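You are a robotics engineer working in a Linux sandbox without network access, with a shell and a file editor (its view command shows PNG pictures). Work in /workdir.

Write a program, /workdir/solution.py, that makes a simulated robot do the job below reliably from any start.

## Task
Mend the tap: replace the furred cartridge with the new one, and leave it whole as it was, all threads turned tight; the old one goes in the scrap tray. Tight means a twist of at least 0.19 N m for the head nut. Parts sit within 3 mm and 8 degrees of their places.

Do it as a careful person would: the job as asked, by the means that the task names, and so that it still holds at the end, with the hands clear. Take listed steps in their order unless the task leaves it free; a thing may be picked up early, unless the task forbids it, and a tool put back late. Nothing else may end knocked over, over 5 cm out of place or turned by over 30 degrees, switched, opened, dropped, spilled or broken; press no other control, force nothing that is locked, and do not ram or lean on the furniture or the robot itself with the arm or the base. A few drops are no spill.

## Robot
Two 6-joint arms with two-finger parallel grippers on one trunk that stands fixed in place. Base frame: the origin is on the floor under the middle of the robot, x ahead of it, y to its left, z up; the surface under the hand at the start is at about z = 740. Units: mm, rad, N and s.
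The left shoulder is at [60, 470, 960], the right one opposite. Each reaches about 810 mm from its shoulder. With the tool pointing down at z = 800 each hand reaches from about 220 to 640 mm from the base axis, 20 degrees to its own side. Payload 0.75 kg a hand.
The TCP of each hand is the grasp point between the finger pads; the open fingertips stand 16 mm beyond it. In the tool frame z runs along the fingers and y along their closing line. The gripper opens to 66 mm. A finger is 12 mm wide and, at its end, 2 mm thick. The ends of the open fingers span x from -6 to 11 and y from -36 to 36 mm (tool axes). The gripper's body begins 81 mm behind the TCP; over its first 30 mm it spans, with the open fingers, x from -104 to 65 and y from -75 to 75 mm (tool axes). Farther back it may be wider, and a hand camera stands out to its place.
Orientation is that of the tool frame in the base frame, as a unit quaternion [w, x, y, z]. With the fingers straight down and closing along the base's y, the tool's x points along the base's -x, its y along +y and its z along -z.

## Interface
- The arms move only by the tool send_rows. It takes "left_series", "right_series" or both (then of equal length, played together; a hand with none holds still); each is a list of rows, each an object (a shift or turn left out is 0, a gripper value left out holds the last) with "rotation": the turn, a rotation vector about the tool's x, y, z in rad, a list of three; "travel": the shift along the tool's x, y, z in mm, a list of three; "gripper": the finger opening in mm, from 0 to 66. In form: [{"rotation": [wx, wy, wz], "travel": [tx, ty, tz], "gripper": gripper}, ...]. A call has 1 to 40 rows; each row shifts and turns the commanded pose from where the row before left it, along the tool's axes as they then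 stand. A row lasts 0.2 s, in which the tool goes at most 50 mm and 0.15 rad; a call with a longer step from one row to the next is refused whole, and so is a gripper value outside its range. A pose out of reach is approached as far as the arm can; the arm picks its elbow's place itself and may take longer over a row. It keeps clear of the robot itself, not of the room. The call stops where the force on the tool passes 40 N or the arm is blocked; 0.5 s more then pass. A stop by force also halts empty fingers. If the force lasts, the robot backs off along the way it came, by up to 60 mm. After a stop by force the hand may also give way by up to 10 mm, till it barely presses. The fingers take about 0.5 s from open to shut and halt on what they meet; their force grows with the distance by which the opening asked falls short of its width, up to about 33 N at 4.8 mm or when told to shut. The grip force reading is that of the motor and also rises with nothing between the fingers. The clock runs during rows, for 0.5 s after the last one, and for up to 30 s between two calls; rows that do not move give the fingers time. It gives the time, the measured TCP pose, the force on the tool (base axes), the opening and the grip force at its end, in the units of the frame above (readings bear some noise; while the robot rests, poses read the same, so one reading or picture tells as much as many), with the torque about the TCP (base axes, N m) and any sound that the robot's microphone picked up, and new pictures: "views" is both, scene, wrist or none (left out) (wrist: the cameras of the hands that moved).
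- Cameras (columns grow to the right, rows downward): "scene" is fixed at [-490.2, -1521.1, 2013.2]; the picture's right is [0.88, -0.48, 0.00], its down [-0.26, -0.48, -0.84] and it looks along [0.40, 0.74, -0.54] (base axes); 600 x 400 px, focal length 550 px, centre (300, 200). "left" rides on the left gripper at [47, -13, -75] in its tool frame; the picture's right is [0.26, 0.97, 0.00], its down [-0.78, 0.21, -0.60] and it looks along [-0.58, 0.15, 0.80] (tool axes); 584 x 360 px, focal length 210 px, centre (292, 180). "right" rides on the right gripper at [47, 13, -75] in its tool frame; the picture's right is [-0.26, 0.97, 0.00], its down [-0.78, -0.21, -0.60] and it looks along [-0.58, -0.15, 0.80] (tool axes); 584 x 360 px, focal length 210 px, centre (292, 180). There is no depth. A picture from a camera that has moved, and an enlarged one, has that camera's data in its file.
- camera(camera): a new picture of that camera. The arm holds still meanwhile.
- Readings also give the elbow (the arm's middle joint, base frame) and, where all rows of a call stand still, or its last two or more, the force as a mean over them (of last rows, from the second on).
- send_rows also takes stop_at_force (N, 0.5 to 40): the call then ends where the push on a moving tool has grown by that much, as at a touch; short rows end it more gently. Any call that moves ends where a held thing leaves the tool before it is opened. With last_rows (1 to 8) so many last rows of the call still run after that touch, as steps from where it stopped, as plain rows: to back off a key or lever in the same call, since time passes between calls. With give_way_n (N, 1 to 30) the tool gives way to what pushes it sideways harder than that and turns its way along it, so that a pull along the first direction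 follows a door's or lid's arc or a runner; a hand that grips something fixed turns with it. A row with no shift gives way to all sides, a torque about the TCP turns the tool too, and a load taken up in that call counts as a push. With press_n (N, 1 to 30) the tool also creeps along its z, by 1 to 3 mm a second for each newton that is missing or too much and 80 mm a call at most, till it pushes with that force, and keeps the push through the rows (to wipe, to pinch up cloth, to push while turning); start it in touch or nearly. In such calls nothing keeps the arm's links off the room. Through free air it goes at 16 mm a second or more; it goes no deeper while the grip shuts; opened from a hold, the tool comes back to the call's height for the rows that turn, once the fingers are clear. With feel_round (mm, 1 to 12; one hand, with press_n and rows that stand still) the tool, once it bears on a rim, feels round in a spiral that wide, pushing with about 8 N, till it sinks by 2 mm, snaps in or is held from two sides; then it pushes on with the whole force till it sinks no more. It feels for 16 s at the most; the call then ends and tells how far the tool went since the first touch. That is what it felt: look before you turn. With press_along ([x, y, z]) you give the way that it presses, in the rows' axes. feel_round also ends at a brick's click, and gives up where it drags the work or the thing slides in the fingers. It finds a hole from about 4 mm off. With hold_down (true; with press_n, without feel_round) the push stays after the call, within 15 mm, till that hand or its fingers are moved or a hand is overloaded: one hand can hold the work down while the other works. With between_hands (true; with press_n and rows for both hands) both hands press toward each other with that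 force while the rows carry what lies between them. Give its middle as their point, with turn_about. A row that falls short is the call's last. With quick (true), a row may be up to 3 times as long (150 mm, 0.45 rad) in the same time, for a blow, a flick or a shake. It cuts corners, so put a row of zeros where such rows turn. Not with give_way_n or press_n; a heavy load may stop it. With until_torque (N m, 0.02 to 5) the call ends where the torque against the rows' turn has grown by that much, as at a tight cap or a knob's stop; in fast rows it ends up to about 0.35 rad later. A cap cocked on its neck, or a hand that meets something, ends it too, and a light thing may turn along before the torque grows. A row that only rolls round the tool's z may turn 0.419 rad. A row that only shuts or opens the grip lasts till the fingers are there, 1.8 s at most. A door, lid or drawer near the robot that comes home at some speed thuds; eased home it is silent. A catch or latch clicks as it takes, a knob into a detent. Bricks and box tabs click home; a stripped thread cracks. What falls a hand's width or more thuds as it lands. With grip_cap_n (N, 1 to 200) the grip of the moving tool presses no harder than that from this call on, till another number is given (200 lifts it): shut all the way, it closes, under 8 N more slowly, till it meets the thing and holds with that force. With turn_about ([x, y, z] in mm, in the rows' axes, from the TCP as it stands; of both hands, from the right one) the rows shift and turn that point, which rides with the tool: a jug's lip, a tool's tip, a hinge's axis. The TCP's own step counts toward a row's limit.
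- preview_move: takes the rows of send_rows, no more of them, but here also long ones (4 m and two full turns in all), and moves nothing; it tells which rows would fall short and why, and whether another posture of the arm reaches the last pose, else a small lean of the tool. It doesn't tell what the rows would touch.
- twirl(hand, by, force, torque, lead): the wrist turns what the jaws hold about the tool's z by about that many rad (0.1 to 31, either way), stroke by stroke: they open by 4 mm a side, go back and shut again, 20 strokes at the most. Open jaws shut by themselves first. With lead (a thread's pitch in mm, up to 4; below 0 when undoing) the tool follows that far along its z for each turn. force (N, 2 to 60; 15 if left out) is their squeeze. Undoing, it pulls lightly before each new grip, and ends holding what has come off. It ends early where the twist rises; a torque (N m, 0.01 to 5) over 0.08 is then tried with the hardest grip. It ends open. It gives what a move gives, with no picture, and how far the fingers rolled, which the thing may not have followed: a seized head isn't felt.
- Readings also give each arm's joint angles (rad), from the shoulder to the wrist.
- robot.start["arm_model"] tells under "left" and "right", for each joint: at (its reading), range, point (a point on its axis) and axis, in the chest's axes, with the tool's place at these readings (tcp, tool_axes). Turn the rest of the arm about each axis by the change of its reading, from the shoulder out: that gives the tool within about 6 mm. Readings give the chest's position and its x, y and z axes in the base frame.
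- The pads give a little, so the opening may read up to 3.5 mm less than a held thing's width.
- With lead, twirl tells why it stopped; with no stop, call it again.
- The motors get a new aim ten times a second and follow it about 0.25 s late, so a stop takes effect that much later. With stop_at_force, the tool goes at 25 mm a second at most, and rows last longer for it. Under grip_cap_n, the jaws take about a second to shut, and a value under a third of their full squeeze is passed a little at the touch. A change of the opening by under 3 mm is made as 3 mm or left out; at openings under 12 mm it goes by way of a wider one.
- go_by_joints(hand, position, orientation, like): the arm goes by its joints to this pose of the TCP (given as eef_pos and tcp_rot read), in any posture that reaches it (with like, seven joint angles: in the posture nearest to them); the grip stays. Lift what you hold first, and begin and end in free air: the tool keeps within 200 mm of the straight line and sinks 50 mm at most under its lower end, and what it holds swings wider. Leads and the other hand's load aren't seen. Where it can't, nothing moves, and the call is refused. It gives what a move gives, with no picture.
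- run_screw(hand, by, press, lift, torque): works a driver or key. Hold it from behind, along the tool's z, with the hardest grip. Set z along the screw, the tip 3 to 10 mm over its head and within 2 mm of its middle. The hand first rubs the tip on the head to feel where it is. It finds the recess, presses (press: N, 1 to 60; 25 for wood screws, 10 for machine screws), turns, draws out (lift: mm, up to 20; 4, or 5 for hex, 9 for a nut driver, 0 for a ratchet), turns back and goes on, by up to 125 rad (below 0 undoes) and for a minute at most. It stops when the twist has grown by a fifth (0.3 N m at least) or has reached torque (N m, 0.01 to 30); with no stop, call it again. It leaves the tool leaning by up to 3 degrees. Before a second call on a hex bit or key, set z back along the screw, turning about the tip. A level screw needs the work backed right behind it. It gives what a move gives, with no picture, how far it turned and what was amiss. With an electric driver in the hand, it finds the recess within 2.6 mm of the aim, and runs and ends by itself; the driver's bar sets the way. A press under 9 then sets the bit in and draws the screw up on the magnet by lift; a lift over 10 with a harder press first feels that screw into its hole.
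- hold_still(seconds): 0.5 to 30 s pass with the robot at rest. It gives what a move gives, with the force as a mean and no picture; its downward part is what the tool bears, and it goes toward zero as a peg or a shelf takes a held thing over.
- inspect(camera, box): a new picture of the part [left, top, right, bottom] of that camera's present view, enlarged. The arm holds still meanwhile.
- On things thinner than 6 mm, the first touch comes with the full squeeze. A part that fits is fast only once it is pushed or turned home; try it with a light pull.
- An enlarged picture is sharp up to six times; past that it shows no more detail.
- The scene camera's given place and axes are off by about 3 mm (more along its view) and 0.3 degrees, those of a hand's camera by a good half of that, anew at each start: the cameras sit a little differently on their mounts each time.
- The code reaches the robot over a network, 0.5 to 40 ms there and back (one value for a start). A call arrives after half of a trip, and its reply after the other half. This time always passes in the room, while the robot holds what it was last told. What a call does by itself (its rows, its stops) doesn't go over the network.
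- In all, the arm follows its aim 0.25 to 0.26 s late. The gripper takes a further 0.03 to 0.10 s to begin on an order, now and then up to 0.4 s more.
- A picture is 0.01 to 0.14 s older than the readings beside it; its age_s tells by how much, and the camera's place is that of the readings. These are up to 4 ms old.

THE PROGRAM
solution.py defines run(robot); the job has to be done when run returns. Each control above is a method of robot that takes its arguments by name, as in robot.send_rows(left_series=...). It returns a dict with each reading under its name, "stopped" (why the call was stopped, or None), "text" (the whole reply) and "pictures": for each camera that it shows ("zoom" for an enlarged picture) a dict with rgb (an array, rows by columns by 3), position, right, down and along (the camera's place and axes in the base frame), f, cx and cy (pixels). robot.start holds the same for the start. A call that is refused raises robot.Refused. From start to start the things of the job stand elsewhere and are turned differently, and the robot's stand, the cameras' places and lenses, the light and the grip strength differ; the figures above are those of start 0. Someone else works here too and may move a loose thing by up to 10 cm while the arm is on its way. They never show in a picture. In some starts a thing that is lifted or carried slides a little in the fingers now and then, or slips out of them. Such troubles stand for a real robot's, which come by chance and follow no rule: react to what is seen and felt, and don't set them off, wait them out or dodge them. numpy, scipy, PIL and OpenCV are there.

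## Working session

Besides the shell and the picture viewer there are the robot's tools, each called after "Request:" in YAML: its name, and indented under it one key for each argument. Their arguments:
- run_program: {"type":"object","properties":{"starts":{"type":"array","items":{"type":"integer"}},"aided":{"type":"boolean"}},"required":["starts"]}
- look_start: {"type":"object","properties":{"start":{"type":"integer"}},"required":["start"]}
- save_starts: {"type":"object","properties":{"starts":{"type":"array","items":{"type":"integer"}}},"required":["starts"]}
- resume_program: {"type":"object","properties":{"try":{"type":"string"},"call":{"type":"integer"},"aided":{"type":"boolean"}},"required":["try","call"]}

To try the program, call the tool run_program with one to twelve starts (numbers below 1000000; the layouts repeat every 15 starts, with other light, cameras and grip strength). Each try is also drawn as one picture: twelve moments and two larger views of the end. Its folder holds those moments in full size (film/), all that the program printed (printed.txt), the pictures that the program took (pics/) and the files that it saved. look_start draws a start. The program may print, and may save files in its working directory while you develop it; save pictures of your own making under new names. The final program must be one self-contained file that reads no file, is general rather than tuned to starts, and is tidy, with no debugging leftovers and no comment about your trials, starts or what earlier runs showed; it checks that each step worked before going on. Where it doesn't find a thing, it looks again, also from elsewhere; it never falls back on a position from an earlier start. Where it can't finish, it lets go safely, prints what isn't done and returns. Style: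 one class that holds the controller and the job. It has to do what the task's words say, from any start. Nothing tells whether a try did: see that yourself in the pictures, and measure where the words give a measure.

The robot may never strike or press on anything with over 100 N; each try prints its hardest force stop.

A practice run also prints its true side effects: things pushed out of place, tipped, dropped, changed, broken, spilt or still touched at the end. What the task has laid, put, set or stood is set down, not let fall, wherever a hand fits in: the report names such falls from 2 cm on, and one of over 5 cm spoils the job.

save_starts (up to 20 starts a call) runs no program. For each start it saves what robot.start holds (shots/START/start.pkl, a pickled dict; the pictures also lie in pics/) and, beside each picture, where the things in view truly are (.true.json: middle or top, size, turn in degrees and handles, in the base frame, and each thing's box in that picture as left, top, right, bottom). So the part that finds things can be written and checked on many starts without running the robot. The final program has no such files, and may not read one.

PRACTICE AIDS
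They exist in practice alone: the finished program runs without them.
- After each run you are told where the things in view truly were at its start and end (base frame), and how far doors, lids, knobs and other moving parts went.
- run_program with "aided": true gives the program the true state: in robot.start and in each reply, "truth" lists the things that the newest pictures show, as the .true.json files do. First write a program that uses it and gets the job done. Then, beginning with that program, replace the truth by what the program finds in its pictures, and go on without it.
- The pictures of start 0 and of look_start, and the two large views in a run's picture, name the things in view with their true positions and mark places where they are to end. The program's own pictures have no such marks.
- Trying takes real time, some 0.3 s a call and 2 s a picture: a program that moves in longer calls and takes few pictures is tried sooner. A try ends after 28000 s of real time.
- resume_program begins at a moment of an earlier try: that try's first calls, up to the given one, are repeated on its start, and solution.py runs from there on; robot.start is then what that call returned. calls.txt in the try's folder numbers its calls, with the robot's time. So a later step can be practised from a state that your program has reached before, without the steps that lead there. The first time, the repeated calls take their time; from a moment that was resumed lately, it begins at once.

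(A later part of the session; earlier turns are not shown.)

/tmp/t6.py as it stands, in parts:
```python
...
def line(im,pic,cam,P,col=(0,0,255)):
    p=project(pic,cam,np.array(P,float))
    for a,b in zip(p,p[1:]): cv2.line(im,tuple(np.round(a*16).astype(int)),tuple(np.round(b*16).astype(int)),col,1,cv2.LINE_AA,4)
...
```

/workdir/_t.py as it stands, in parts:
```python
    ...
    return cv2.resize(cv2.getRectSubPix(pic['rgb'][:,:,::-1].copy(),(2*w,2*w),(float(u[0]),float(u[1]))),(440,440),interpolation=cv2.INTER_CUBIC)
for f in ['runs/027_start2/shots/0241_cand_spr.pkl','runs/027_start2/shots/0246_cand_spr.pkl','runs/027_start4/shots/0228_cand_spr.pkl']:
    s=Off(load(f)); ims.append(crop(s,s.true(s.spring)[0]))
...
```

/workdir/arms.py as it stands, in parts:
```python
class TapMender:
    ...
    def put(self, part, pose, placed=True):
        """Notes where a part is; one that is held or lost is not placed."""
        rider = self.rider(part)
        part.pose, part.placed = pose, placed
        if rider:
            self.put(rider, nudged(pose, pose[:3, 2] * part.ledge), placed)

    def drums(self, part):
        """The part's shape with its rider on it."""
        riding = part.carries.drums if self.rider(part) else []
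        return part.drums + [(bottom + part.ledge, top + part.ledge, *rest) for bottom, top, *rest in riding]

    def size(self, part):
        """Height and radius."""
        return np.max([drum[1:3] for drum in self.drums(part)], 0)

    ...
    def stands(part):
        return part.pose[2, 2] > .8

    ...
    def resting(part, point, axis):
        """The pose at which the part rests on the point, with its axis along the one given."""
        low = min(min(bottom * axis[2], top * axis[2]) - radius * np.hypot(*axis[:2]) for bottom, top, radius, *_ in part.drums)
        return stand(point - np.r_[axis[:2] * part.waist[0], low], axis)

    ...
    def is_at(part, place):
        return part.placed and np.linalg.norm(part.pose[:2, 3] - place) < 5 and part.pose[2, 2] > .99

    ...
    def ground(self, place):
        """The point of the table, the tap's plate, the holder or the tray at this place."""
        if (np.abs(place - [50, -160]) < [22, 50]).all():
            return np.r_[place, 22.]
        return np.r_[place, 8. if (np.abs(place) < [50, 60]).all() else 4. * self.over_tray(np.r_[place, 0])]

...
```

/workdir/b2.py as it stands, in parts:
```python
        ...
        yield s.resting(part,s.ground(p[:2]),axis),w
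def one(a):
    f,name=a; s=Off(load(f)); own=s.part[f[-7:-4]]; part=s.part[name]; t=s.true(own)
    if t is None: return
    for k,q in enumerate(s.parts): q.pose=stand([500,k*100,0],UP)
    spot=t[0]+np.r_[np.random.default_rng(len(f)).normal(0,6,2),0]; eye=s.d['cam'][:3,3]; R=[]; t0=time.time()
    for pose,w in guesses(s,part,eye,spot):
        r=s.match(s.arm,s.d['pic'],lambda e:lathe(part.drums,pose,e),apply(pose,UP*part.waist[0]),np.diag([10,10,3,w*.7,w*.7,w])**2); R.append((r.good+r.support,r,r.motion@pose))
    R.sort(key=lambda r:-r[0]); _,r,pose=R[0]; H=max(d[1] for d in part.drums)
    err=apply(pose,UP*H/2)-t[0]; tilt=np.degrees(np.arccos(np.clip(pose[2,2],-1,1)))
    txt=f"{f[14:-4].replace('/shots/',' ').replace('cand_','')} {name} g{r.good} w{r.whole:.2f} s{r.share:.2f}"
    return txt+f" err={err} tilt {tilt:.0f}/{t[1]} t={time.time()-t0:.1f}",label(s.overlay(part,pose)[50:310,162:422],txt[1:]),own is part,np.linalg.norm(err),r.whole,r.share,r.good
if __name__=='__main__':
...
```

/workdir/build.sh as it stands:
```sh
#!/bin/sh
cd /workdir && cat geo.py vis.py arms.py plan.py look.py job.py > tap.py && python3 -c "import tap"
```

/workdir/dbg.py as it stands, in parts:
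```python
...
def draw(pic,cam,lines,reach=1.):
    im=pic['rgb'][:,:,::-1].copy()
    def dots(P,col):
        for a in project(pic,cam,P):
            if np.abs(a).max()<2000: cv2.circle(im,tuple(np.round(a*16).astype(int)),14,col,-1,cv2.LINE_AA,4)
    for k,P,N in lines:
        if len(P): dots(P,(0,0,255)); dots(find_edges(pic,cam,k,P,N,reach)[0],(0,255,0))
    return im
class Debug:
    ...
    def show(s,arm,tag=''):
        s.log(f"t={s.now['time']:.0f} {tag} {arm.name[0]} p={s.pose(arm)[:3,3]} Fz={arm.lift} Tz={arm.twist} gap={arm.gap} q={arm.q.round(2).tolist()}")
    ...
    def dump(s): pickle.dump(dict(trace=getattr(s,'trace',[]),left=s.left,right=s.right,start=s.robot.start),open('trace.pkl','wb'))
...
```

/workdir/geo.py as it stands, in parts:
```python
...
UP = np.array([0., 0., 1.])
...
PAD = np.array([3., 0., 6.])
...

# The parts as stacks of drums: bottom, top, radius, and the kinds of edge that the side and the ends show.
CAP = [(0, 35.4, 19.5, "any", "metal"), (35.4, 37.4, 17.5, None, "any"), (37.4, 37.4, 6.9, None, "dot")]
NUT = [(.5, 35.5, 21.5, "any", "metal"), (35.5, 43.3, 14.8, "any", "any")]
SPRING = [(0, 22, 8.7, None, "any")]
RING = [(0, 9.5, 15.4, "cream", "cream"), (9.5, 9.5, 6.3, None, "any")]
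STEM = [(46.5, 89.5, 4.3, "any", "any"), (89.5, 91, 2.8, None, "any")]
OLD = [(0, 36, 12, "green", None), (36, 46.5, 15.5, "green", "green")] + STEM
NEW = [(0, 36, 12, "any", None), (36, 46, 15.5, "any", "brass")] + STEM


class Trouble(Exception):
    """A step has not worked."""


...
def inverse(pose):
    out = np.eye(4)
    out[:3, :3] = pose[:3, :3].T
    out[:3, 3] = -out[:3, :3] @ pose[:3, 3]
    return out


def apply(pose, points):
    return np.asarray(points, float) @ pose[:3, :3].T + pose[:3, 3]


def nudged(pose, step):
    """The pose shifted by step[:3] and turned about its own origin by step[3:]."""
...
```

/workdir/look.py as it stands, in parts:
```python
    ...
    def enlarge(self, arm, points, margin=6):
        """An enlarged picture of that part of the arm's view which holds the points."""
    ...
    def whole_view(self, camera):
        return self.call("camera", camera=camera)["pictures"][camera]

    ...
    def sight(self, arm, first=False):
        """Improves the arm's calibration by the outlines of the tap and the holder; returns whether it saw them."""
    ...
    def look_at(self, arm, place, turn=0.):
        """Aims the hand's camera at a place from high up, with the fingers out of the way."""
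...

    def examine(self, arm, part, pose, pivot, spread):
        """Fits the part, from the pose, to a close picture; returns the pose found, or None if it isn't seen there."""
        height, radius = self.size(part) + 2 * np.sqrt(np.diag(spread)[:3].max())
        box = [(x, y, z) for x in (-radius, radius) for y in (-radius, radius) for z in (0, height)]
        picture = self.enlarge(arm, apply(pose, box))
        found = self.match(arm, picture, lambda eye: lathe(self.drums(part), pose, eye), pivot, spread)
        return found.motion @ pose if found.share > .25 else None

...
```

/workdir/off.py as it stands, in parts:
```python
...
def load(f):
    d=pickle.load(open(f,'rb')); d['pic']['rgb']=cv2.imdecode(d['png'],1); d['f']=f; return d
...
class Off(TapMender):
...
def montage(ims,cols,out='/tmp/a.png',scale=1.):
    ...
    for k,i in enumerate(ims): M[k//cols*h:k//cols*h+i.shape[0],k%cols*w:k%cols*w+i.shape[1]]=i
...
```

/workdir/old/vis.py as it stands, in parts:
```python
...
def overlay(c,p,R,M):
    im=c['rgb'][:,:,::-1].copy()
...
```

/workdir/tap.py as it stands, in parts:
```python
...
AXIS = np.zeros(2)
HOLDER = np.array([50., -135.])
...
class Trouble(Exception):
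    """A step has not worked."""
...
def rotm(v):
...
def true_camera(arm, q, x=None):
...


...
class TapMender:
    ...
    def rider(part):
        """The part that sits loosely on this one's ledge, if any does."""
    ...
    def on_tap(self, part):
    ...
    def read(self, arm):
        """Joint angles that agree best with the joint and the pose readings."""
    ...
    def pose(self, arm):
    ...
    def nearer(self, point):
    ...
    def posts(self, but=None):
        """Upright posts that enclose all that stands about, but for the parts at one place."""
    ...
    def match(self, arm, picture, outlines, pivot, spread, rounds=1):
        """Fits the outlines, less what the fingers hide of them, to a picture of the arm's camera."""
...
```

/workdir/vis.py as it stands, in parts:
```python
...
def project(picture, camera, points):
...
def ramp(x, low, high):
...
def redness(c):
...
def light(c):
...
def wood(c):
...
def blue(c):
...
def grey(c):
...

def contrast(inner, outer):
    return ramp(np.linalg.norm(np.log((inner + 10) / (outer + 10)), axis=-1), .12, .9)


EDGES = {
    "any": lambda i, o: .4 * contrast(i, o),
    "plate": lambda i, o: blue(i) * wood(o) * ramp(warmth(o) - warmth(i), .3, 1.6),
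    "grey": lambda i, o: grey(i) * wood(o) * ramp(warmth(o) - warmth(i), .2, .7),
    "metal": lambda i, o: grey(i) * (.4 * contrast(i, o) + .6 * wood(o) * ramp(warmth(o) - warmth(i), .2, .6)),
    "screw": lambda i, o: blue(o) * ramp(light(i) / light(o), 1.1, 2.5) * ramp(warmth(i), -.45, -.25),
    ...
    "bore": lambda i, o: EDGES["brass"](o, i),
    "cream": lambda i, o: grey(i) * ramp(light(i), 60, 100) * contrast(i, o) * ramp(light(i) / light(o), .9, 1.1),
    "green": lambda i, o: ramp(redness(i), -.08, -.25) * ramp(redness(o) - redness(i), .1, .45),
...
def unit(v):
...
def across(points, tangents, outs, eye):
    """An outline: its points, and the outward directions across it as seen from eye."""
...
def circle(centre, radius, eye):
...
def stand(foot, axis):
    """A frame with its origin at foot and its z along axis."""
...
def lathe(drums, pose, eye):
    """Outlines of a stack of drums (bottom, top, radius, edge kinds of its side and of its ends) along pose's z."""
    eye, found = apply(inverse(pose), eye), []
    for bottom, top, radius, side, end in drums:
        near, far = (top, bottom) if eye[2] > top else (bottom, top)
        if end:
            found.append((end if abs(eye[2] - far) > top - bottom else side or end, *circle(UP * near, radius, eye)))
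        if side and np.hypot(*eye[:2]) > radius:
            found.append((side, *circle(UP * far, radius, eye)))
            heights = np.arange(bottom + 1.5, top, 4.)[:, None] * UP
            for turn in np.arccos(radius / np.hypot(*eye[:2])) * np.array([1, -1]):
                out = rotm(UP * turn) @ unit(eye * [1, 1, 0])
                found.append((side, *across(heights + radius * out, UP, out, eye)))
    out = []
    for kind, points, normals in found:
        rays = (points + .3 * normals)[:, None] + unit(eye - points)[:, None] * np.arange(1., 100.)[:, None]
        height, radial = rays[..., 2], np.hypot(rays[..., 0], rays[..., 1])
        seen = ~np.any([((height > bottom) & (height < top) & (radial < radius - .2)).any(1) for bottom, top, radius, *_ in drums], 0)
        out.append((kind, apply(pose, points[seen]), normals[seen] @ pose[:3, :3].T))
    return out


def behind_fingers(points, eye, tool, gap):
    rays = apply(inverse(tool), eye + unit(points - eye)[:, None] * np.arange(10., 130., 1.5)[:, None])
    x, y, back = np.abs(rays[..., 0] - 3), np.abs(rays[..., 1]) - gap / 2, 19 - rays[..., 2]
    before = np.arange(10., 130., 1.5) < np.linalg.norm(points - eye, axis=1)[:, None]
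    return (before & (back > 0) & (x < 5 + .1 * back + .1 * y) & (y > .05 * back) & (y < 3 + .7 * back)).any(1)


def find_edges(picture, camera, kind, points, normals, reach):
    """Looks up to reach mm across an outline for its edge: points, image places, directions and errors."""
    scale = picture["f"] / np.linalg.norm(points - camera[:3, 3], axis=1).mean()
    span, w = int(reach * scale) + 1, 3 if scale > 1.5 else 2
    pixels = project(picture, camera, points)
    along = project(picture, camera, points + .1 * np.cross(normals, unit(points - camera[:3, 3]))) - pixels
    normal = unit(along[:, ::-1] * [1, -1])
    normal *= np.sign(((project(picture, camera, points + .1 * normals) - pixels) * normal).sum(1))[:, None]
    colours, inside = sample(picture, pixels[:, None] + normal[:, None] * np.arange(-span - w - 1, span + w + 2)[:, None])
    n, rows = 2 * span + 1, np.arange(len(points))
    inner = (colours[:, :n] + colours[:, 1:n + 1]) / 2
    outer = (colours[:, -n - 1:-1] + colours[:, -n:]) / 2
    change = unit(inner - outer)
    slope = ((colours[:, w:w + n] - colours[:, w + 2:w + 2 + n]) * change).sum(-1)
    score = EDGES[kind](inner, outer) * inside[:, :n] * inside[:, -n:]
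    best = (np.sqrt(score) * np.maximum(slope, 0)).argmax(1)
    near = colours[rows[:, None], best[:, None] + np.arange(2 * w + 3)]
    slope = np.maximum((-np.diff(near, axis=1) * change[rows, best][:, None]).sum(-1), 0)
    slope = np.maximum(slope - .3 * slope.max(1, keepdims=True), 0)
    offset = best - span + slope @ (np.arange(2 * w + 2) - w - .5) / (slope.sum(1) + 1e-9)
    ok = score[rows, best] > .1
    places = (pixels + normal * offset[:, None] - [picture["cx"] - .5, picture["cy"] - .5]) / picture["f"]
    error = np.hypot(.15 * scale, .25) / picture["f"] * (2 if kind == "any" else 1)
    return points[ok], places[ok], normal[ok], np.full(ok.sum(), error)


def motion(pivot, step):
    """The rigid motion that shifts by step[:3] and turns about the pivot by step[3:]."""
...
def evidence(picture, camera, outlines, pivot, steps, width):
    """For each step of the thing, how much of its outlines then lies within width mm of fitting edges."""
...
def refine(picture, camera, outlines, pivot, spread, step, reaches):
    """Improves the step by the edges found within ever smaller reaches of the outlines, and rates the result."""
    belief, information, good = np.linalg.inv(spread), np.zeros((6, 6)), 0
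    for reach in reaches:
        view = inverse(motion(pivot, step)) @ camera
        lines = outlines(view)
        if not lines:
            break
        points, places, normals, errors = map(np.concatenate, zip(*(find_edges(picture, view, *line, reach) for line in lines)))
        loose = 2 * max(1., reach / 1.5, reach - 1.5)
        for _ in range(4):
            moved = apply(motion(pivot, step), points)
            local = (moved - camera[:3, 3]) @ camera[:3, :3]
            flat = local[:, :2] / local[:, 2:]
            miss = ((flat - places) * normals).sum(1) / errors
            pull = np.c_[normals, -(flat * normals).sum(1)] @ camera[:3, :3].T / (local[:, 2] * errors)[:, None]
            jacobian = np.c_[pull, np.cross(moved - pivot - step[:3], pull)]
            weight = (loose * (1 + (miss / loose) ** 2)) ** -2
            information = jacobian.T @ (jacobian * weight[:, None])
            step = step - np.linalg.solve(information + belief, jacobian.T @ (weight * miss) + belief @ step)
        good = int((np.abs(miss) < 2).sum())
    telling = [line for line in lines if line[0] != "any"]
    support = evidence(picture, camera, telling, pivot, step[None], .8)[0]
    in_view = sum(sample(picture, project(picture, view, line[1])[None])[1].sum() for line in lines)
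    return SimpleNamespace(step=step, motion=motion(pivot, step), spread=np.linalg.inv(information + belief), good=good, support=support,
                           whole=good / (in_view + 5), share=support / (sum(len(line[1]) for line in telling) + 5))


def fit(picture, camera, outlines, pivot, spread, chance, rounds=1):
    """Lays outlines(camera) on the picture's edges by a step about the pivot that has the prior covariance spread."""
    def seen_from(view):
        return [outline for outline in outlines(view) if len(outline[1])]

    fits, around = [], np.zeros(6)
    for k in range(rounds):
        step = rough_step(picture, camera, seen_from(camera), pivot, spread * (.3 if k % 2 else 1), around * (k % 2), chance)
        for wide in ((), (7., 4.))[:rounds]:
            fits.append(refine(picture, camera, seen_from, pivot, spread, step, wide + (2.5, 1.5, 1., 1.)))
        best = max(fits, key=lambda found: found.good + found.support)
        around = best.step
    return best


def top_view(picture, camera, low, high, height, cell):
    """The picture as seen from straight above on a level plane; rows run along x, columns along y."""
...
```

View /tmp/a.png

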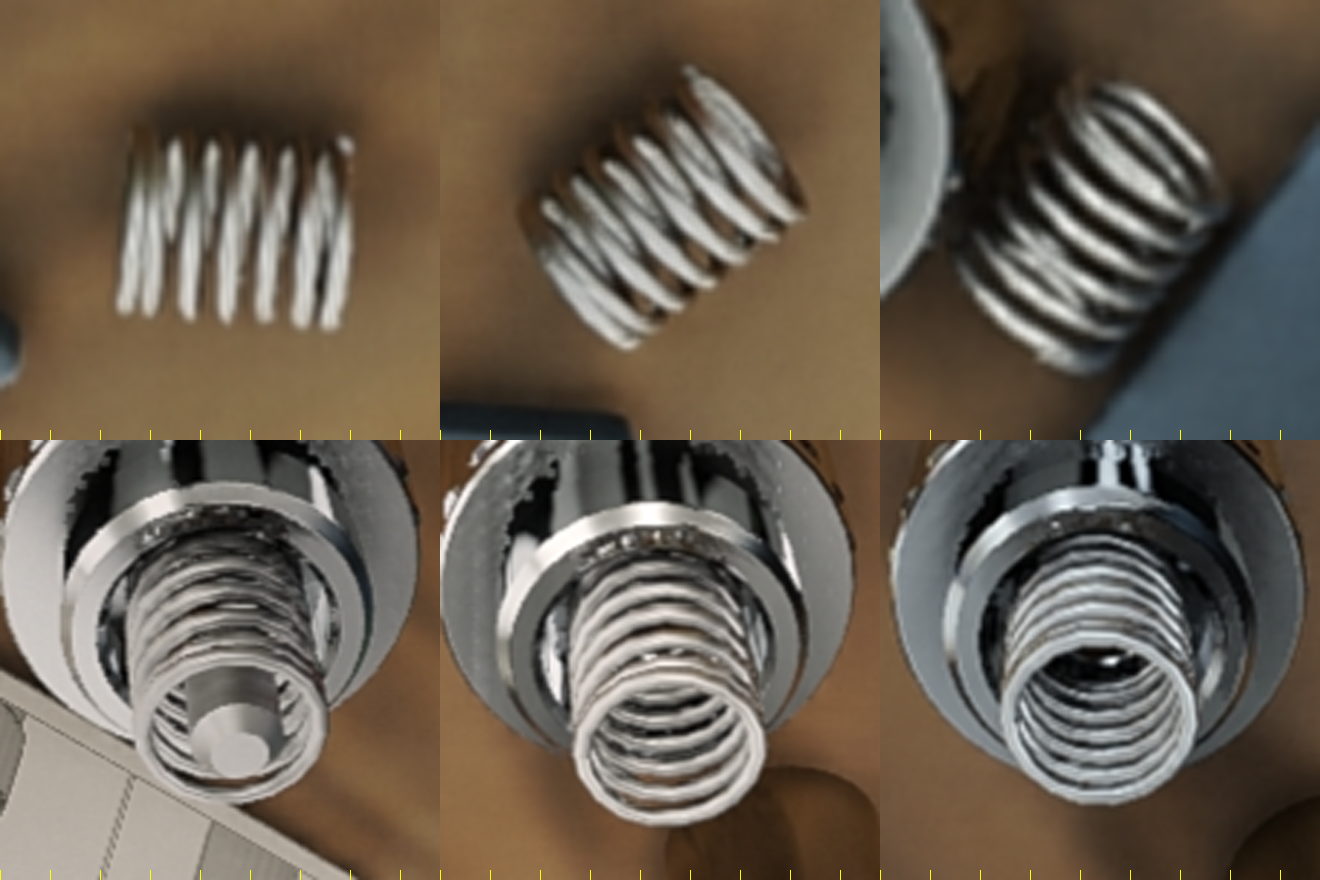

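```bash
cd /workdir && python3 - <<'E'
v=open('vis.py').read()
v=v.replace('''    "bore":''','''    "gold": lambda i, o: .4 * contrast(i, o) + EDGES["brass"](i, o),
    "wire": lambda i, o: grey(i) * ramp(light(i) / light(o), 1.15, 2.),
    "bore":''')
v=v.replace('''def behind_fingers(''','''def coil(pose, eye):
    """Outline of both edges of the spring's wire, on the side towards the eye."""
    eye = apply(inverse(pose), eye)
    turn, height = (each.ravel() for each in np.meshgrid(np.linspace(-1, 1, 7), 3.3 + 3.85 * np.arange(5)))
    angle = np.arctan2(eye[1], eye[0]) + turn
    outs = np.c_[np.cos(angle), np.sin(angle), 0 * angle]
    points, normals = across(7.8 * outs + (height + HAND * .61 * turn)[:, None] * UP, np.cross(UP, outs), UP, eye)
    normals = np.vstack([normals, -normals])
    return "wire", apply(pose, np.vstack([points, points]) + .9 * normals), normals @ pose[:3, :3].T

HAND = 1
def behind_fingers(''')
v=v.replace('''    telling = [line for line in lines if line[0] != "any"]
''','''    telling = [line for line in lines if line[0] not in ("any", "gold")]
''')
v=v.replace('''(2 if kind == "any" else 1)''','''(2 if kind in ("any", "gold", "wire") else 1)''')
v=v.replace("good=good, support=support,","good=good, support=support, total=evidence(picture, camera, lines, pivot, step[None], 1.)[0],")
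open('vis.py','w').write(v)
g=open('geo.py').read()
g=g.replace('NEW = [(0, 36, 12, "any", None), (36, 46, 15.5, "any", "brass")] + STEM','NEW = [(0, 36, 12, "gold", None), (36, 46, 15.5, "gold", "brass")] + STEM')
open('geo.py','w').write(g)
b=open('b2.py').read()
b=b.replace("lambda e:lathe(part.drums,pose,e)","lambda e:lines(s,part,pose,e)").replace("R.append((r.good+r.support,","R.append((r.good*.3+r.total,")
b=b.replace("def one(a):","""import os
tap.HAND=int(os.environ.get('H',1))
def lines(s,part,pose,e):
    if part is s.spring: return lathe([(0,22,8.7,os.environ.get('K','metal'),os.environ.get('K','metal'))],pose,e)+[coil(pose,e)]
    return lathe(part.drums,pose,e)
def one(a):""").replace("s.overlay(part,pose)","draw(s.d['pic'],s.d['cam'],lines(s,part,pose,eye))").replace("s{r.share:.2f}","s{r.share:.2f} T{r.total:.0f}")
b=b.replace("    spot=t[0]+","    if own is s.spring and t[0][2]>30: s.ground=lambda p: np.r_[p,36.]\n    spot=t[0]+")
open('b2.py','w').write(b)
E
./build.sh; export OMP_NUM_THREADS=1; H=-1 python3 b2.py spr | cut -c1-110;  python3 b2.py '[sn][pe]' | cut -c1-110
```

```text
1 0226_spr spr g43 w0.36 s0.52 T66 err=[-1.   1.  -1.8] tilt 113/50 t=3.2
1 0237_spr spr g27 w0.23 s0.42 T51 err=[-7.7 -2.7 -3.8] tilt 96/50 t=3.1
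1 0244_spr spr g51 w0.43 s0.39 T53 err=[-10.1  -2.1  -0.5] tilt 11/50 t=3.1
2 0241_spr spr g39 w0.33 s0.53 T67 err=[ 2.8  0.4 -1.2] tilt 85/90 t=2.9
2 0246_spr spr g64 w0.53 s0.51 T63 err=[ 0.3  0.2 -1. ] tilt 89/90 t=3.8
4 0211_spr spr g41 w0.34 s0.38 T47 err=[-1.9 -2.6  1.6] tilt 97/90 t=3.0
4 0221_spr spr g24 w0.34 s0.40 T31 err=[-2.4  2.4  4.8] tilt 27/90 t=1.6
4 0228_spr spr g46 w0.38 s0.48 T57 err=[ 0.1 -3.5  0.4] tilt 97/90 t=2.8
1 0226_spr spr g53 w0.44 s0.54 T66 err=[-0.8  1.9 -2.6] tilt 65/50 t=3.1
1 0228_new new g55 w0.54 s0.04 T35 err=[ 1.4  1.  -1.8] tilt 83/84 t=3.4
1 0237_spr spr g38 w0.32 s0.48 T59 err=[-1.7  0.1 -2.5] tilt 73/50 t=2.8
1 0239_new new g55 w0.44 s0.02 T40 err=[ 1.   1.4 -0.7] tilt 75/84 t=5.1
1 0244_spr spr g48 w0.40 s0.46 T56 err=[-5.  -2.3 -0.6] tilt 10/50 t=5.0
1 0246_new new g67 w0.47 s0.01 T43 err=[ 1.3 -0.6 -2.5] tilt 76/84 t=6.6
2 0241_spr spr g45 w0.37 s0.36 T46 err=[ 5.9 -0.2  0.2] tilt 90/90 t=2.9
2 0246_spr spr g57 w0.47 s0.49 T61 err=[ 1.4 -1.1 -1.1] tilt 85/90 t=3.0
4 0211_spr spr g41 w0.34 s0.51 T63 err=[-1.4  1.  -0.3] tilt 93/90 t=2.9
4 0213_new new g29 w0.43 s0.15 T21 err=[-0.4  3.2 -2.4] tilt 89/84 t=3.5
4 0221_spr spr g21 w0.32 s0.33 T24 err=[-3.7  2.9  4.9] tilt 30/90 t=2.7
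4 0223_new new g29 w0.25 s0.01 T32 err=[ 0.3  1.7 -1.1] tilt 77/84 t=4.4
4 0228_spr spr g42 w0.35 s0.55 T67 err=[ 3.1  0.7 -0.2] tilt 88/90 t=2.8
4 0229_new new g51 w0.36 s0.00 T45 err=[ 1.5  0.9 -4.5] tilt 77/84 t=3.5
7 0220_new new g58 w0.50 s0.41 T49 err=[0.9 0.9 0.3] tilt 19/0 t=3.5
7 0229_new new g74 w0.62 s0.49 T56 err=[ 0.8  0.7 -1.6] tilt 10/0 t=3.5
7 0234_new new g78 w0.67 s0.52 T59 err=[ 0.3  0.3 -1.2] tilt 8/0 t=3.6
```

View /tmp/a.png

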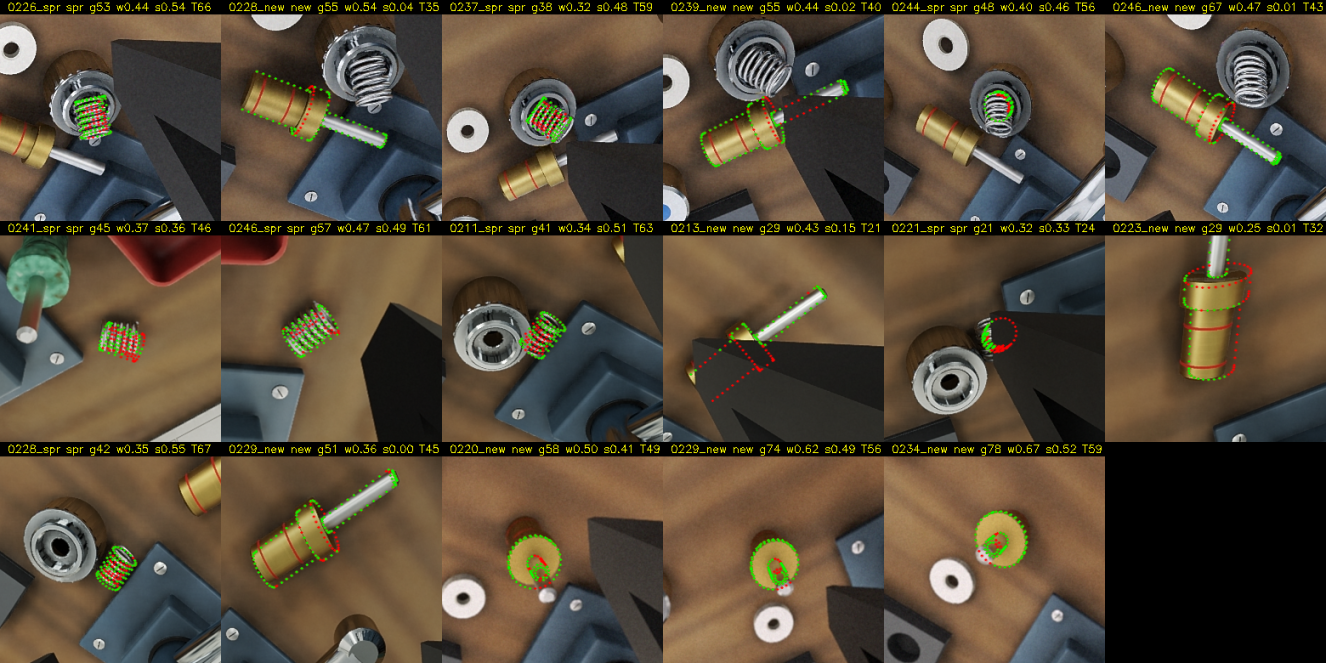

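```bash
cd /workdir && python3 - <<'E'
g=open('geo.py').read()
a=g.index('# The parts as stacks'); b=g.index('class Trouble')
g=g[:a]+'''# The parts as stacks of drums: bottom, top, radius, and the kinds of edge that the side and the ends show.
CAP = [(0, 35.4, 19.5, "steel", "metal"), (35.4, 37.4, 17.5, None, "any"), (37.4, 37.4, 6.9, None, "dot")]
NUT = [(.5, 35.5, 21.5, "steel", "metal"), (35.5, 43.3, 14.8, "any", "any")]
SPRING = [(0, 22, 8.7, "steel", "any")]
RING = [(0, 9.5, 15.4, "cream", "cream"), (9.5, 9.5, 6.3, None, "any")]
STEM = [(46.5, 89.5, 4.3, "steel", "any"), (89.5, 91, 2.8, None, "any")]
OLD = [(0, 36, 12, "green", None), (36, 46.5, 15.5, "green", "green")] + STEM
NEW = [(0, 36, 12, "gold", None), (36, 46, 15.5, "gold", "brass")] + STEM


'''+g[b:]
open('geo.py','w').write(g)
v=open('vis.py').read()
v=v.replace('''    "gold": lambda i, o: .4 * contrast(i, o) + EDGES["brass"](i, o),
''','''    "gold": lambda i, o: .4 * contrast(i, o) + .6 * EDGES["brass"](i, o),
    "steel": lambda i, o: .4 * contrast(i, o) + .4 * EDGES["grey"](i, o),
''')
v=v.replace("HAND = 1\n","\n").replace("HAND * .61",".61")
v=v.replace('''    for bottom, top, radius, side, end in drums:
        near, far''','''    for bottom, top, radius, side, end in drums:
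        if side in ("steel", "gold") and abs(pose[2, 2]) > .85:
            side = "any"  # an upright shiny side only mirrors the table
        near, far''')
v=v.replace('''not in ("any", "gold")]''','''!= "any"]''').replace('''in ("any", "gold", "wire") else''','''in ("any", "gold", "steel", "wire") else''')
v=v.replace("total=evidence(picture, camera, lines, pivot, step[None], 1.)[0],","")
v=v.replace("key=lambda found: found.good + found.support)","key=lambda found: found.score)")
v=v.replace("good=good, support=support,","good=good, support=support, score=good + support,")
open('vis.py','w').write(v)
E
./build.sh
cat > b3.py <<'E'
from off import *
from multiprocessing import Pool
def lines(s,part,pose,e,drums):
    return lathe(drums,pose,e)+([coil(pose,e)] if part is s.spring else [])
def shape(s,part):
    r=s.rider(part)
    return part.drums+[(b+part.ledge,t+part.ledge,rad,*((None,None) if r is s.spring else k)) for b,t,rad,*k in (r.drums if r else [])]
def one(f):
    d=load(f); s=Off(d); own=s.part[f[-7:-4]]; out=[]; held='held' in f
    def test(tag,part,pose,spread,drums=None,pivot=None):
        dr=drums or shape(s,part); r=s.match(s.arm,d['pic'],lambda e:lines(s,part,pose,e,dr),apply(pose,UP*part.waist[0]) if pivot is None else pivot,spread)
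        out.append((tag,r.whole,r.share,r.good,np.linalg.norm(r.step[:3]),f)); return r
    if held:
        if d['hold'] is None or d['hold'][0]!=own.name: return []
        tool=d['tool']; A=np.kron(np.eye(2),tool[:3,:3]); test('+held '+own.name[:3],own,tool@d['hold'][1],A@np.diag([3,.8,3,.015,.08,.01])**2@A.T,pivot=apply(tool,PAD)); return out
    T=np.diag([6,6,.6,.015,.015,.01])**2; W=np.diag([6,6,6,.15,.15,.01])**2
    test('+at '+own.name[:3],own,own.pose,T); test('+wide '+own.name[:3],own,own.pose,W)
    if own is s.nut: test('+at spr',s.spring,s.spring.pose,T); test('+wide spr',s.spring,s.spring.pose,W)
    if s.on_tap(own):
        for q in s.parts:
            if q is not own and not s.on_tap(q): test(f'-{q.name[:3]} on {own.name[:3]}',q,stand(UP*q.home,UP),W,q.drums)
    if own is s.old and not s.on_tap(own): test('-rin on old',s.ring,nudged(own.pose,UP*46),W)
    return out
if __name__=='__main__':
    fs=[f for f in sorted(glob.glob('runs/02[457]_*/shots/*_at_*')+glob.glob('runs/02[457]_*/shots/*_held_*')) if '027_start0' not in f]
    R=[r for o in Pool(2).map(one,fs) for r in o]; pickle.dump(R,open('/tmp/b3.pkl','wb'))
    for tag in sorted({r[0] for r in R}):
        A=np.array([r[1:5] for r in R if r[0]==tag]); p=(0,10,50) if tag[0]=='+' else (100,90,50)
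        print(f'{tag:12s} n={len(A):2d}',' | '.join(n+' '+' '.join(f'{v:.2f}' for v in np.percentile(A[:,k],p)) for k,n in enumerate(('whole','share'))),'| step %.1f'%np.median(A[:,3]))
E
sed -i 's/q.pose,q.placed=d\[.parts.\]\[q.name\]\[:2\]/q.pose,q.placed=d["parts"][q.name][:2]/' off.py; OMP_NUM_THREADS=1 python3 b3.py
```

```text
+at cap      n=29 whole 0.59 0.64 0.70 | share 0.61 0.70 0.91 | step 0.4
+at new      n=15 whole 0.56 0.57 0.63 | share 0.57 0.58 0.62 | step 0.8
+at nut      n=39 whole 0.46 0.47 0.52 | share 0.36 0.42 0.50 | step 1.0
+at old      n=15 whole 0.51 0.52 0.59 | share 0.38 0.42 0.51 | step 0.8
+at rin      n=15 whole 0.67 0.67 0.69 | share 0.65 0.65 0.67 | step 1.0
+at spr      n=39 whole 0.25 0.30 0.38 | share 0.17 0.21 0.26 | step 1.1
+held cap    n=21 whole 0.62 0.67 0.74 | share 0.42 0.48 0.78 | step 0.5
+held new    n= 9 whole 0.51 0.54 0.59 | share 0.36 0.37 0.47 | step 1.1
+held nut    n=18 whole 0.49 0.53 0.55 | share 0.32 0.32 0.41 | step 0.8
+held old    n=16 whole 0.53 0.55 0.62 | share 0.59 0.64 0.68 | step 0.6
+held rin    n= 9 whole 0.45 0.48 0.56 | share 0.48 0.49 0.56 | step 1.7
+wide cap    n=29 whole 0.59 0.61 0.71 | share 0.61 0.70 0.91 | step 0.8
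+wide new    n=15 whole 0.52 0.53 0.62 | share 0.57 0.58 0.64 | step 1.4
+wide nut    n=39 whole 0.45 0.47 0.54 | share 0.39 0.45 0.52 | step 1.7
+wide old    n=15 whole 0.37 0.39 0.47 | share 0.38 0.44 0.70 | step 2.3
+wide rin    n=15 whole 0.47 0.48 0.60 | share 0.67 0.68 0.75 | step 2.2
+wide spr    n=39 whole 0.39 0.49 0.59 | share 0.27 0.44 0.53 | step 7.3
-cap on new  n= 2 whole 0.31 0.30 0.27 | share 0.27 0.26 0.25 | step 18.9
-cap on nut  n=28 whole 0.45 0.44 0.41 | share 0.40 0.39 0.35 | step 15.4
-cap on old  n=13 whole 0.26 0.25 0.22 | share 0.28 0.12 0.10 | step 13.7
-cap on rin  n=13 whole 0.34 0.29 0.21 | share 0.17 0.15 0.12 | step 16.7
-new on cap  n=16 whole 0.46 0.41 0.25 | share 0.04 0.03 0.00 | step 8.8
-new on nut  n=22 whole 0.44 0.38 0.32 | share 0.00 0.00 0.00 | step 6.2
-new on old  n=13 whole 0.58 0.57 0.49 | share 0.21 0.06 0.01 | step 3.8
-new on rin  n=13 whole 0.55 0.54 0.49 | share 0.00 0.00 0.00 | step 3.7
-nut on new  n= 2 whole 0.33 0.33 0.31 | share 0.32 0.30 0.23 | step 24.5
-nut on old  n=13 whole 0.41 0.37 0.25 | share 0.31 0.29 0.15 | step 15.4
-nut on rin  n=13 whole 0.37 0.36 0.33 | share 0.24 0.15 0.12 | step 13.1
-old on cap  n= 2 whole 0.23 0.22 0.19 | share 0.05 0.05 0.03 | step 12.3
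-old on new  n= 2 whole 0.35 0.35 0.34 | share 0.07 0.06 0.03 | step 11.0
-old on nut  n= 6 whole 0.36 0.33 0.30 | share 0.11 0.10 0.07 | step 15.2
-rin on old  n=15 whole 0.56 0.52 0.44 | share 0.62 0.59 0.46 | step 8.3
-spr on new  n= 2 whole 0.39 0.38 0.35 | share 0.31 0.31 0.30 | step 15.9
-spr on old  n=13 whole 0.68 0.38 0.29 | share 0.67 0.26 0.22 | step 21.5
-spr on rin  n=13 whole 0.61 0.61 0.48 | share 0.37 0.37 0.35 | step 19.7
```

```bash
cd /workdir && python3 - <<'E'
v=open('vis.py').read()
v=v.replace('''"cream": lambda i, o: grey(i) * ramp(light(i), 60, 100) * contrast(i, o) * ramp(light(i) / light(o), .9, 1.1),''',
'''"cream": lambda i, o: cream(i) * contrast(i, o) * ramp(light(i) / light(o), .9, 1.1),''')
v=v.replace('''def contrast(''','''def cream(c):
    return grey(c) * ramp(light(c), 60, 100) * ramp(redness(c), -.16, -.08)


def contrast(''')
a=v.index('def coil('); b=v.index('def behind_fingers')
v=v[:a]+'''def coil(pose, eye):
    """Outline of both edges of the spring's wire on the side towards the eye; seen from its end, of the end turn."""
    eye = apply(inverse(pose), eye)
    if abs(unit(eye)[2]) > .8:
        turn, height = np.linspace(-3, 3, 20), np.full(20, 21.1 if eye[2] > 0 else .9)
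    else:
        turn, height = (each.ravel() for each in np.meshgrid(np.linspace(-1, 1, 7), 3.3 + 3.85 * np.arange(5)))
        height = height + .61 * turn
    angle = np.arctan2(eye[1], eye[0]) + turn
    outs = np.c_[np.cos(angle), np.sin(angle), 0 * angle]
    points, normals = across(7.8 * outs + height[:, None] * UP, np.cross(UP, outs), UP + outs, eye)
    normals = np.vstack([normals, -normals])
    return "wire", apply(pose, np.vstack([points, points]) + .9 * normals), normals @ pose[:3, :3].T


'''+v[b:]
a=v.index('    return SimpleNamespace(step=step'); b=v.index('def fit(')
v=v[:a]+'''    return SimpleNamespace(step=step, motion=motion(pivot, step), spread=np.linalg.inv(information + belief), good=good,
                           whole=good / (in_view + 5), share=support / (sum(len(line[1]) for line in telling) + 5),
                           score=good + 1.5 * support, surprise=np.sqrt(step @ belief @ step))


'''+v[b:]
open('vis.py','w').write(v)

a=open('arms.py').read()
a=a.replace('''        """The part's shape with its rider on it."""
        riding = part.carries.drums if self.rider(part) else []
''','''        """The part's shape with its rider on it; the spring has play there, so it only hides things."""
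        rider = self.rider(part)
        riding = [drum[:3] + (None, None) if rider is self.spring else drum for drum in rider.drums] if rider else []
''')
a=a.replace('''    def drums(self, part):''','''    def lose(self, rider):
        """Notes that a part is no longer on its ledge."""
        self.put(rider, nudged(rider.pose, -20 * UP), False)

    def drums(self, part):''')
open('arms.py','w').write(a)

l=open('look.py').read()
l=l[:l.index('    def examine(')]+'''    def examine(self, arm, part, guesses):
        """Fits the part to a close picture from each guess (a pose, a pivot and a spread); returns the best pose or None."""
        def outlines(drums, pose, eye):
            return lathe(drums, pose, eye) + [coil(pose, eye)] * (part is self.spring)

        height, radius = self.size(part)
        radius += 2 * np.sqrt(guesses[0][2][:3, :3].max())
        box = [(x, y, z) for x in (-radius, radius) for y in (-radius, radius) for z in (-5, height + 10)]
        picture = self.enlarge(arm, np.vstack([apply(guess[0], box) for guess in guesses]))
        for drums in [self.drums(part)] + [part.drums] * (self.rider(part) is self.ring):
            fits = [(self.match(arm, picture, partial(outlines, drums, pose), pivot, spread), pose) for pose, pivot, spread in guesses]
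            found, pose = max(fits, key=lambda each: each[0].score)
            if found.share > .16 and found.whole + found.share > .68 and found.surprise < 5:
                if drums is part.drums and pose[2, 2] > .8:
                    self.lose(self.ring)
                return found.motion @ pose
        return None

    def guess(self, part, pose, *spread):
        """A guess at a part's pose, with how far off it may be sideways, in height, in tilt and in turn."""
        return pose, apply(pose, UP * part.waist[0]), np.diag(np.array(spread)[[0, 0, 1, 2, 2, 3]]) ** 2

    def locate(self, arm, part):
        """Looks whether and where exactly a part is."""
        if self.on_tap(part) or self.is_at(part, HOLDER):
            self.sight(arm)
        spread = (6, 1, .02, .01) if abs(part.pose[2, 2]) > .99 else (6, 2, .08, .12)
        pose = self.examine(arm, part, [self.guess(part, part.pose, *spread)])
        self.put(part, part.pose if pose is None else pose, pose is not None)
        if not part.placed:
            raise Trouble("the %s is not where it was" % part.name)

    def check_hold(self, arm):
        """Looks how the held part sits in the fingers."""
        hold, tool = arm.hold, self.pose(arm)
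        axes = np.kron(np.eye(2), tool[:3, :3])
        for scale in (1., 2.5):
            spread = axes @ np.diag([3 * scale, .8, 3 * scale, .015, .08 * scale, .01]) ** 2 @ axes.T
            pose = self.examine(arm, hold.part, [(tool @ hold.local, apply(tool, PAD), spread)])
            if pose is not None:
                hold.local = inverse(tool) @ pose
                return
        raise Trouble("the %s is not seen in the fingers" % hold.part.name)

    # ----------------------------------------------------------- searching

    def seats(self, part):
        """Feet of the free seats that the part may have fallen into."""
        if part is self.old or part is self.new:
            return [np.r_[place, z] for place, z in ((AXIS, part.home), (HOLDER, 4.))
                    if not self.is_at(self.old, place) and not self.is_at(self.new, place)]
        ledges = [apply(each.pose, UP * each.ledge) for each in self.parts if each.carries is part and each.placed and self.stands(each)]
        return ledges if part is self.ring or part is self.spring else [UP * part.home]

    def odd_points(self, arm):
        """Points over the table at which something is seen that is neither wood nor known, the most striking first."""
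        picture, camera = self.whole_view(arm.name), true_camera(arm, arm.q)
        eye, low, high = camera[:3, 3], np.array([self.right.x[15] + 120, -400.]), np.array([125., 310.])
        colours, inside = top_view(picture, camera, low, high, 15., 2.5)
        points = np.dstack([*(np.indices(inside.shape).T * 2.5 + low).T, np.full(inside.shape, 15.)])
        hidden = behind_fingers(points[::3, ::3].reshape(-1, 3), eye, self.pose(arm), arm.gap).reshape(inside[::3, ::3].shape)
        hidden = cv2.dilate(cv2.resize(hidden.astype(np.uint8), inside.shape[::-1]), np.ones((5, 5)))
        flat = np.zeros_like(hidden)
        for x, y, radius, bottom, top in self.posts():
            rims = np.vstack([circle((x, y, z), radius + 3, eye)[0] for z in (bottom, top + 3)]) - eye
            corners = (eye[:2] + rims[:, :2] * (15 - eye[2]) / rims[:, 2:] - low) / 2.5
            cv2.fillConvexPoly(flat if top == 22 else hidden, cv2.convexHull(corners[:, ::-1].astype(np.int32)), 1)
        clear = inside & (hidden == 0)
        bare = np.median(colours[clear & (wood(colours) > .5)], 0)
        odd = ramp(redness(bare) - redness(colours), .08, .16) * (1 - blue(colours)) * clear * ((flat == 0) | (light(colours) > 1.3 * light(bare)))
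        score = cv2.GaussianBlur(odd, (0, 0), 3.5) - cv2.GaussianBlur(odd, (0, 0), 12)
        tops = np.argwhere((score == cv2.dilate(score, np.ones((17, 17)))) & (score > .1))
        return [points[i, j] for i, j in sorted(tops, key=lambda top: -score[tuple(top)])]

    def tumbles(self, part, eye, point):
        """Guesses at a part that is seen at the point: standing, upturned, lying or leaning."""
        ways = [(0., 1, (8, 1.5, .04, .01)), (1.52 if part.home == self.new.home else np.pi / 2, 12, (8, 1.5, .05, .18))]
        ways += [(np.pi, 1, (8, 1.5, .04, .01))] if part is self.cap or part is self.nut else [(.7, 6, (8, 3, .2, .2))]
        guesses = []
        for tilt, count, spread in ways:
            for turn in np.arange(count) * 2 * np.pi / count:
                axis = rotm(UP * turn) @ [np.sin(tilt), 0, np.cos(tilt)]
                middle = apply(self.resting(part, self.ground(point[:2]), axis), UP * part.waist[0])
                place = eye[:2] + (point - eye)[:2] * (eye[2] - middle[2]) / (eye[2] - point[2])
                guesses.append(self.guess(part, self.resting(part, self.ground(place), axis), *spread))
        return guesses

    def search(self, part):
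        """Looks for a lost part: round the place where it was last, then all over the table."""
        last = np.clip(self.middle(part)[:2], [-150, -250], [40, 220])
        places = sorted(np.array([(-50, -140), (-50, 0), (-50, 140), (10, -260), (0, 250), (-150, -70), (-150, 90)], float),
                        key=lambda place: np.linalg.norm(place - last))
        turn = self.chance.uniform(-.4, .4)
        for place, turn in [(last, turn), (last, turn + .9), (last, turn - .9)] + [(place, 2.5 * turn) for place in places]:
            arm = self.nearer(place)
            self.look_at(arm, place, turn)
            self.sight(arm)
            eye = true_camera(arm, arm.q)[:3, 3]
            near = [foot for foot in self.seats(part) if np.linalg.norm(foot[:2] - place) < 110]
            sights = [[self.guess(part, stand(foot, UP), 3, 4, .08, .01)] for foot in near]
            for guesses in sights + [self.tumbles(part, eye, point) for point in self.odd_points(arm)[:3]]:
                pose = self.examine(arm, part, guesses)
                if pose is not None:
                    return self.put(part, pose)
        raise Trouble("the %s is not to be seen" % part.name)

'''
open('look.py','w').write(l)
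E
./build.sh
cat > b4.py <<'E'
from off import *
ims=[]
for r in('027_start1','027_start2','027_start4','027_start7'):
    fs=sorted(glob.glob(f'runs/{r}/shots/*survey*'))
    for k in(0,3,5):
        d=load(fs[k]); s=Off(d); t=time.time(); P=s.odd_points(s.arm); im=d['pic']['rgb'][:,:,::-1].copy()
        for i,p in enumerate(P):
            u=project(d['pic'],d['cam'],p).astype(int); cv2.circle(im,tuple(u),12,(0,255,0),1); cv2.putText(im,str(i),tuple(u+[10,-8]),0,.5,(0,255,255),1)
        ims.append(im[:270,40:540])
print(time.time()-t); montage(ims,3,scale=.95)
E
python3 b4.py
```

```text
0.050896644592285156
```

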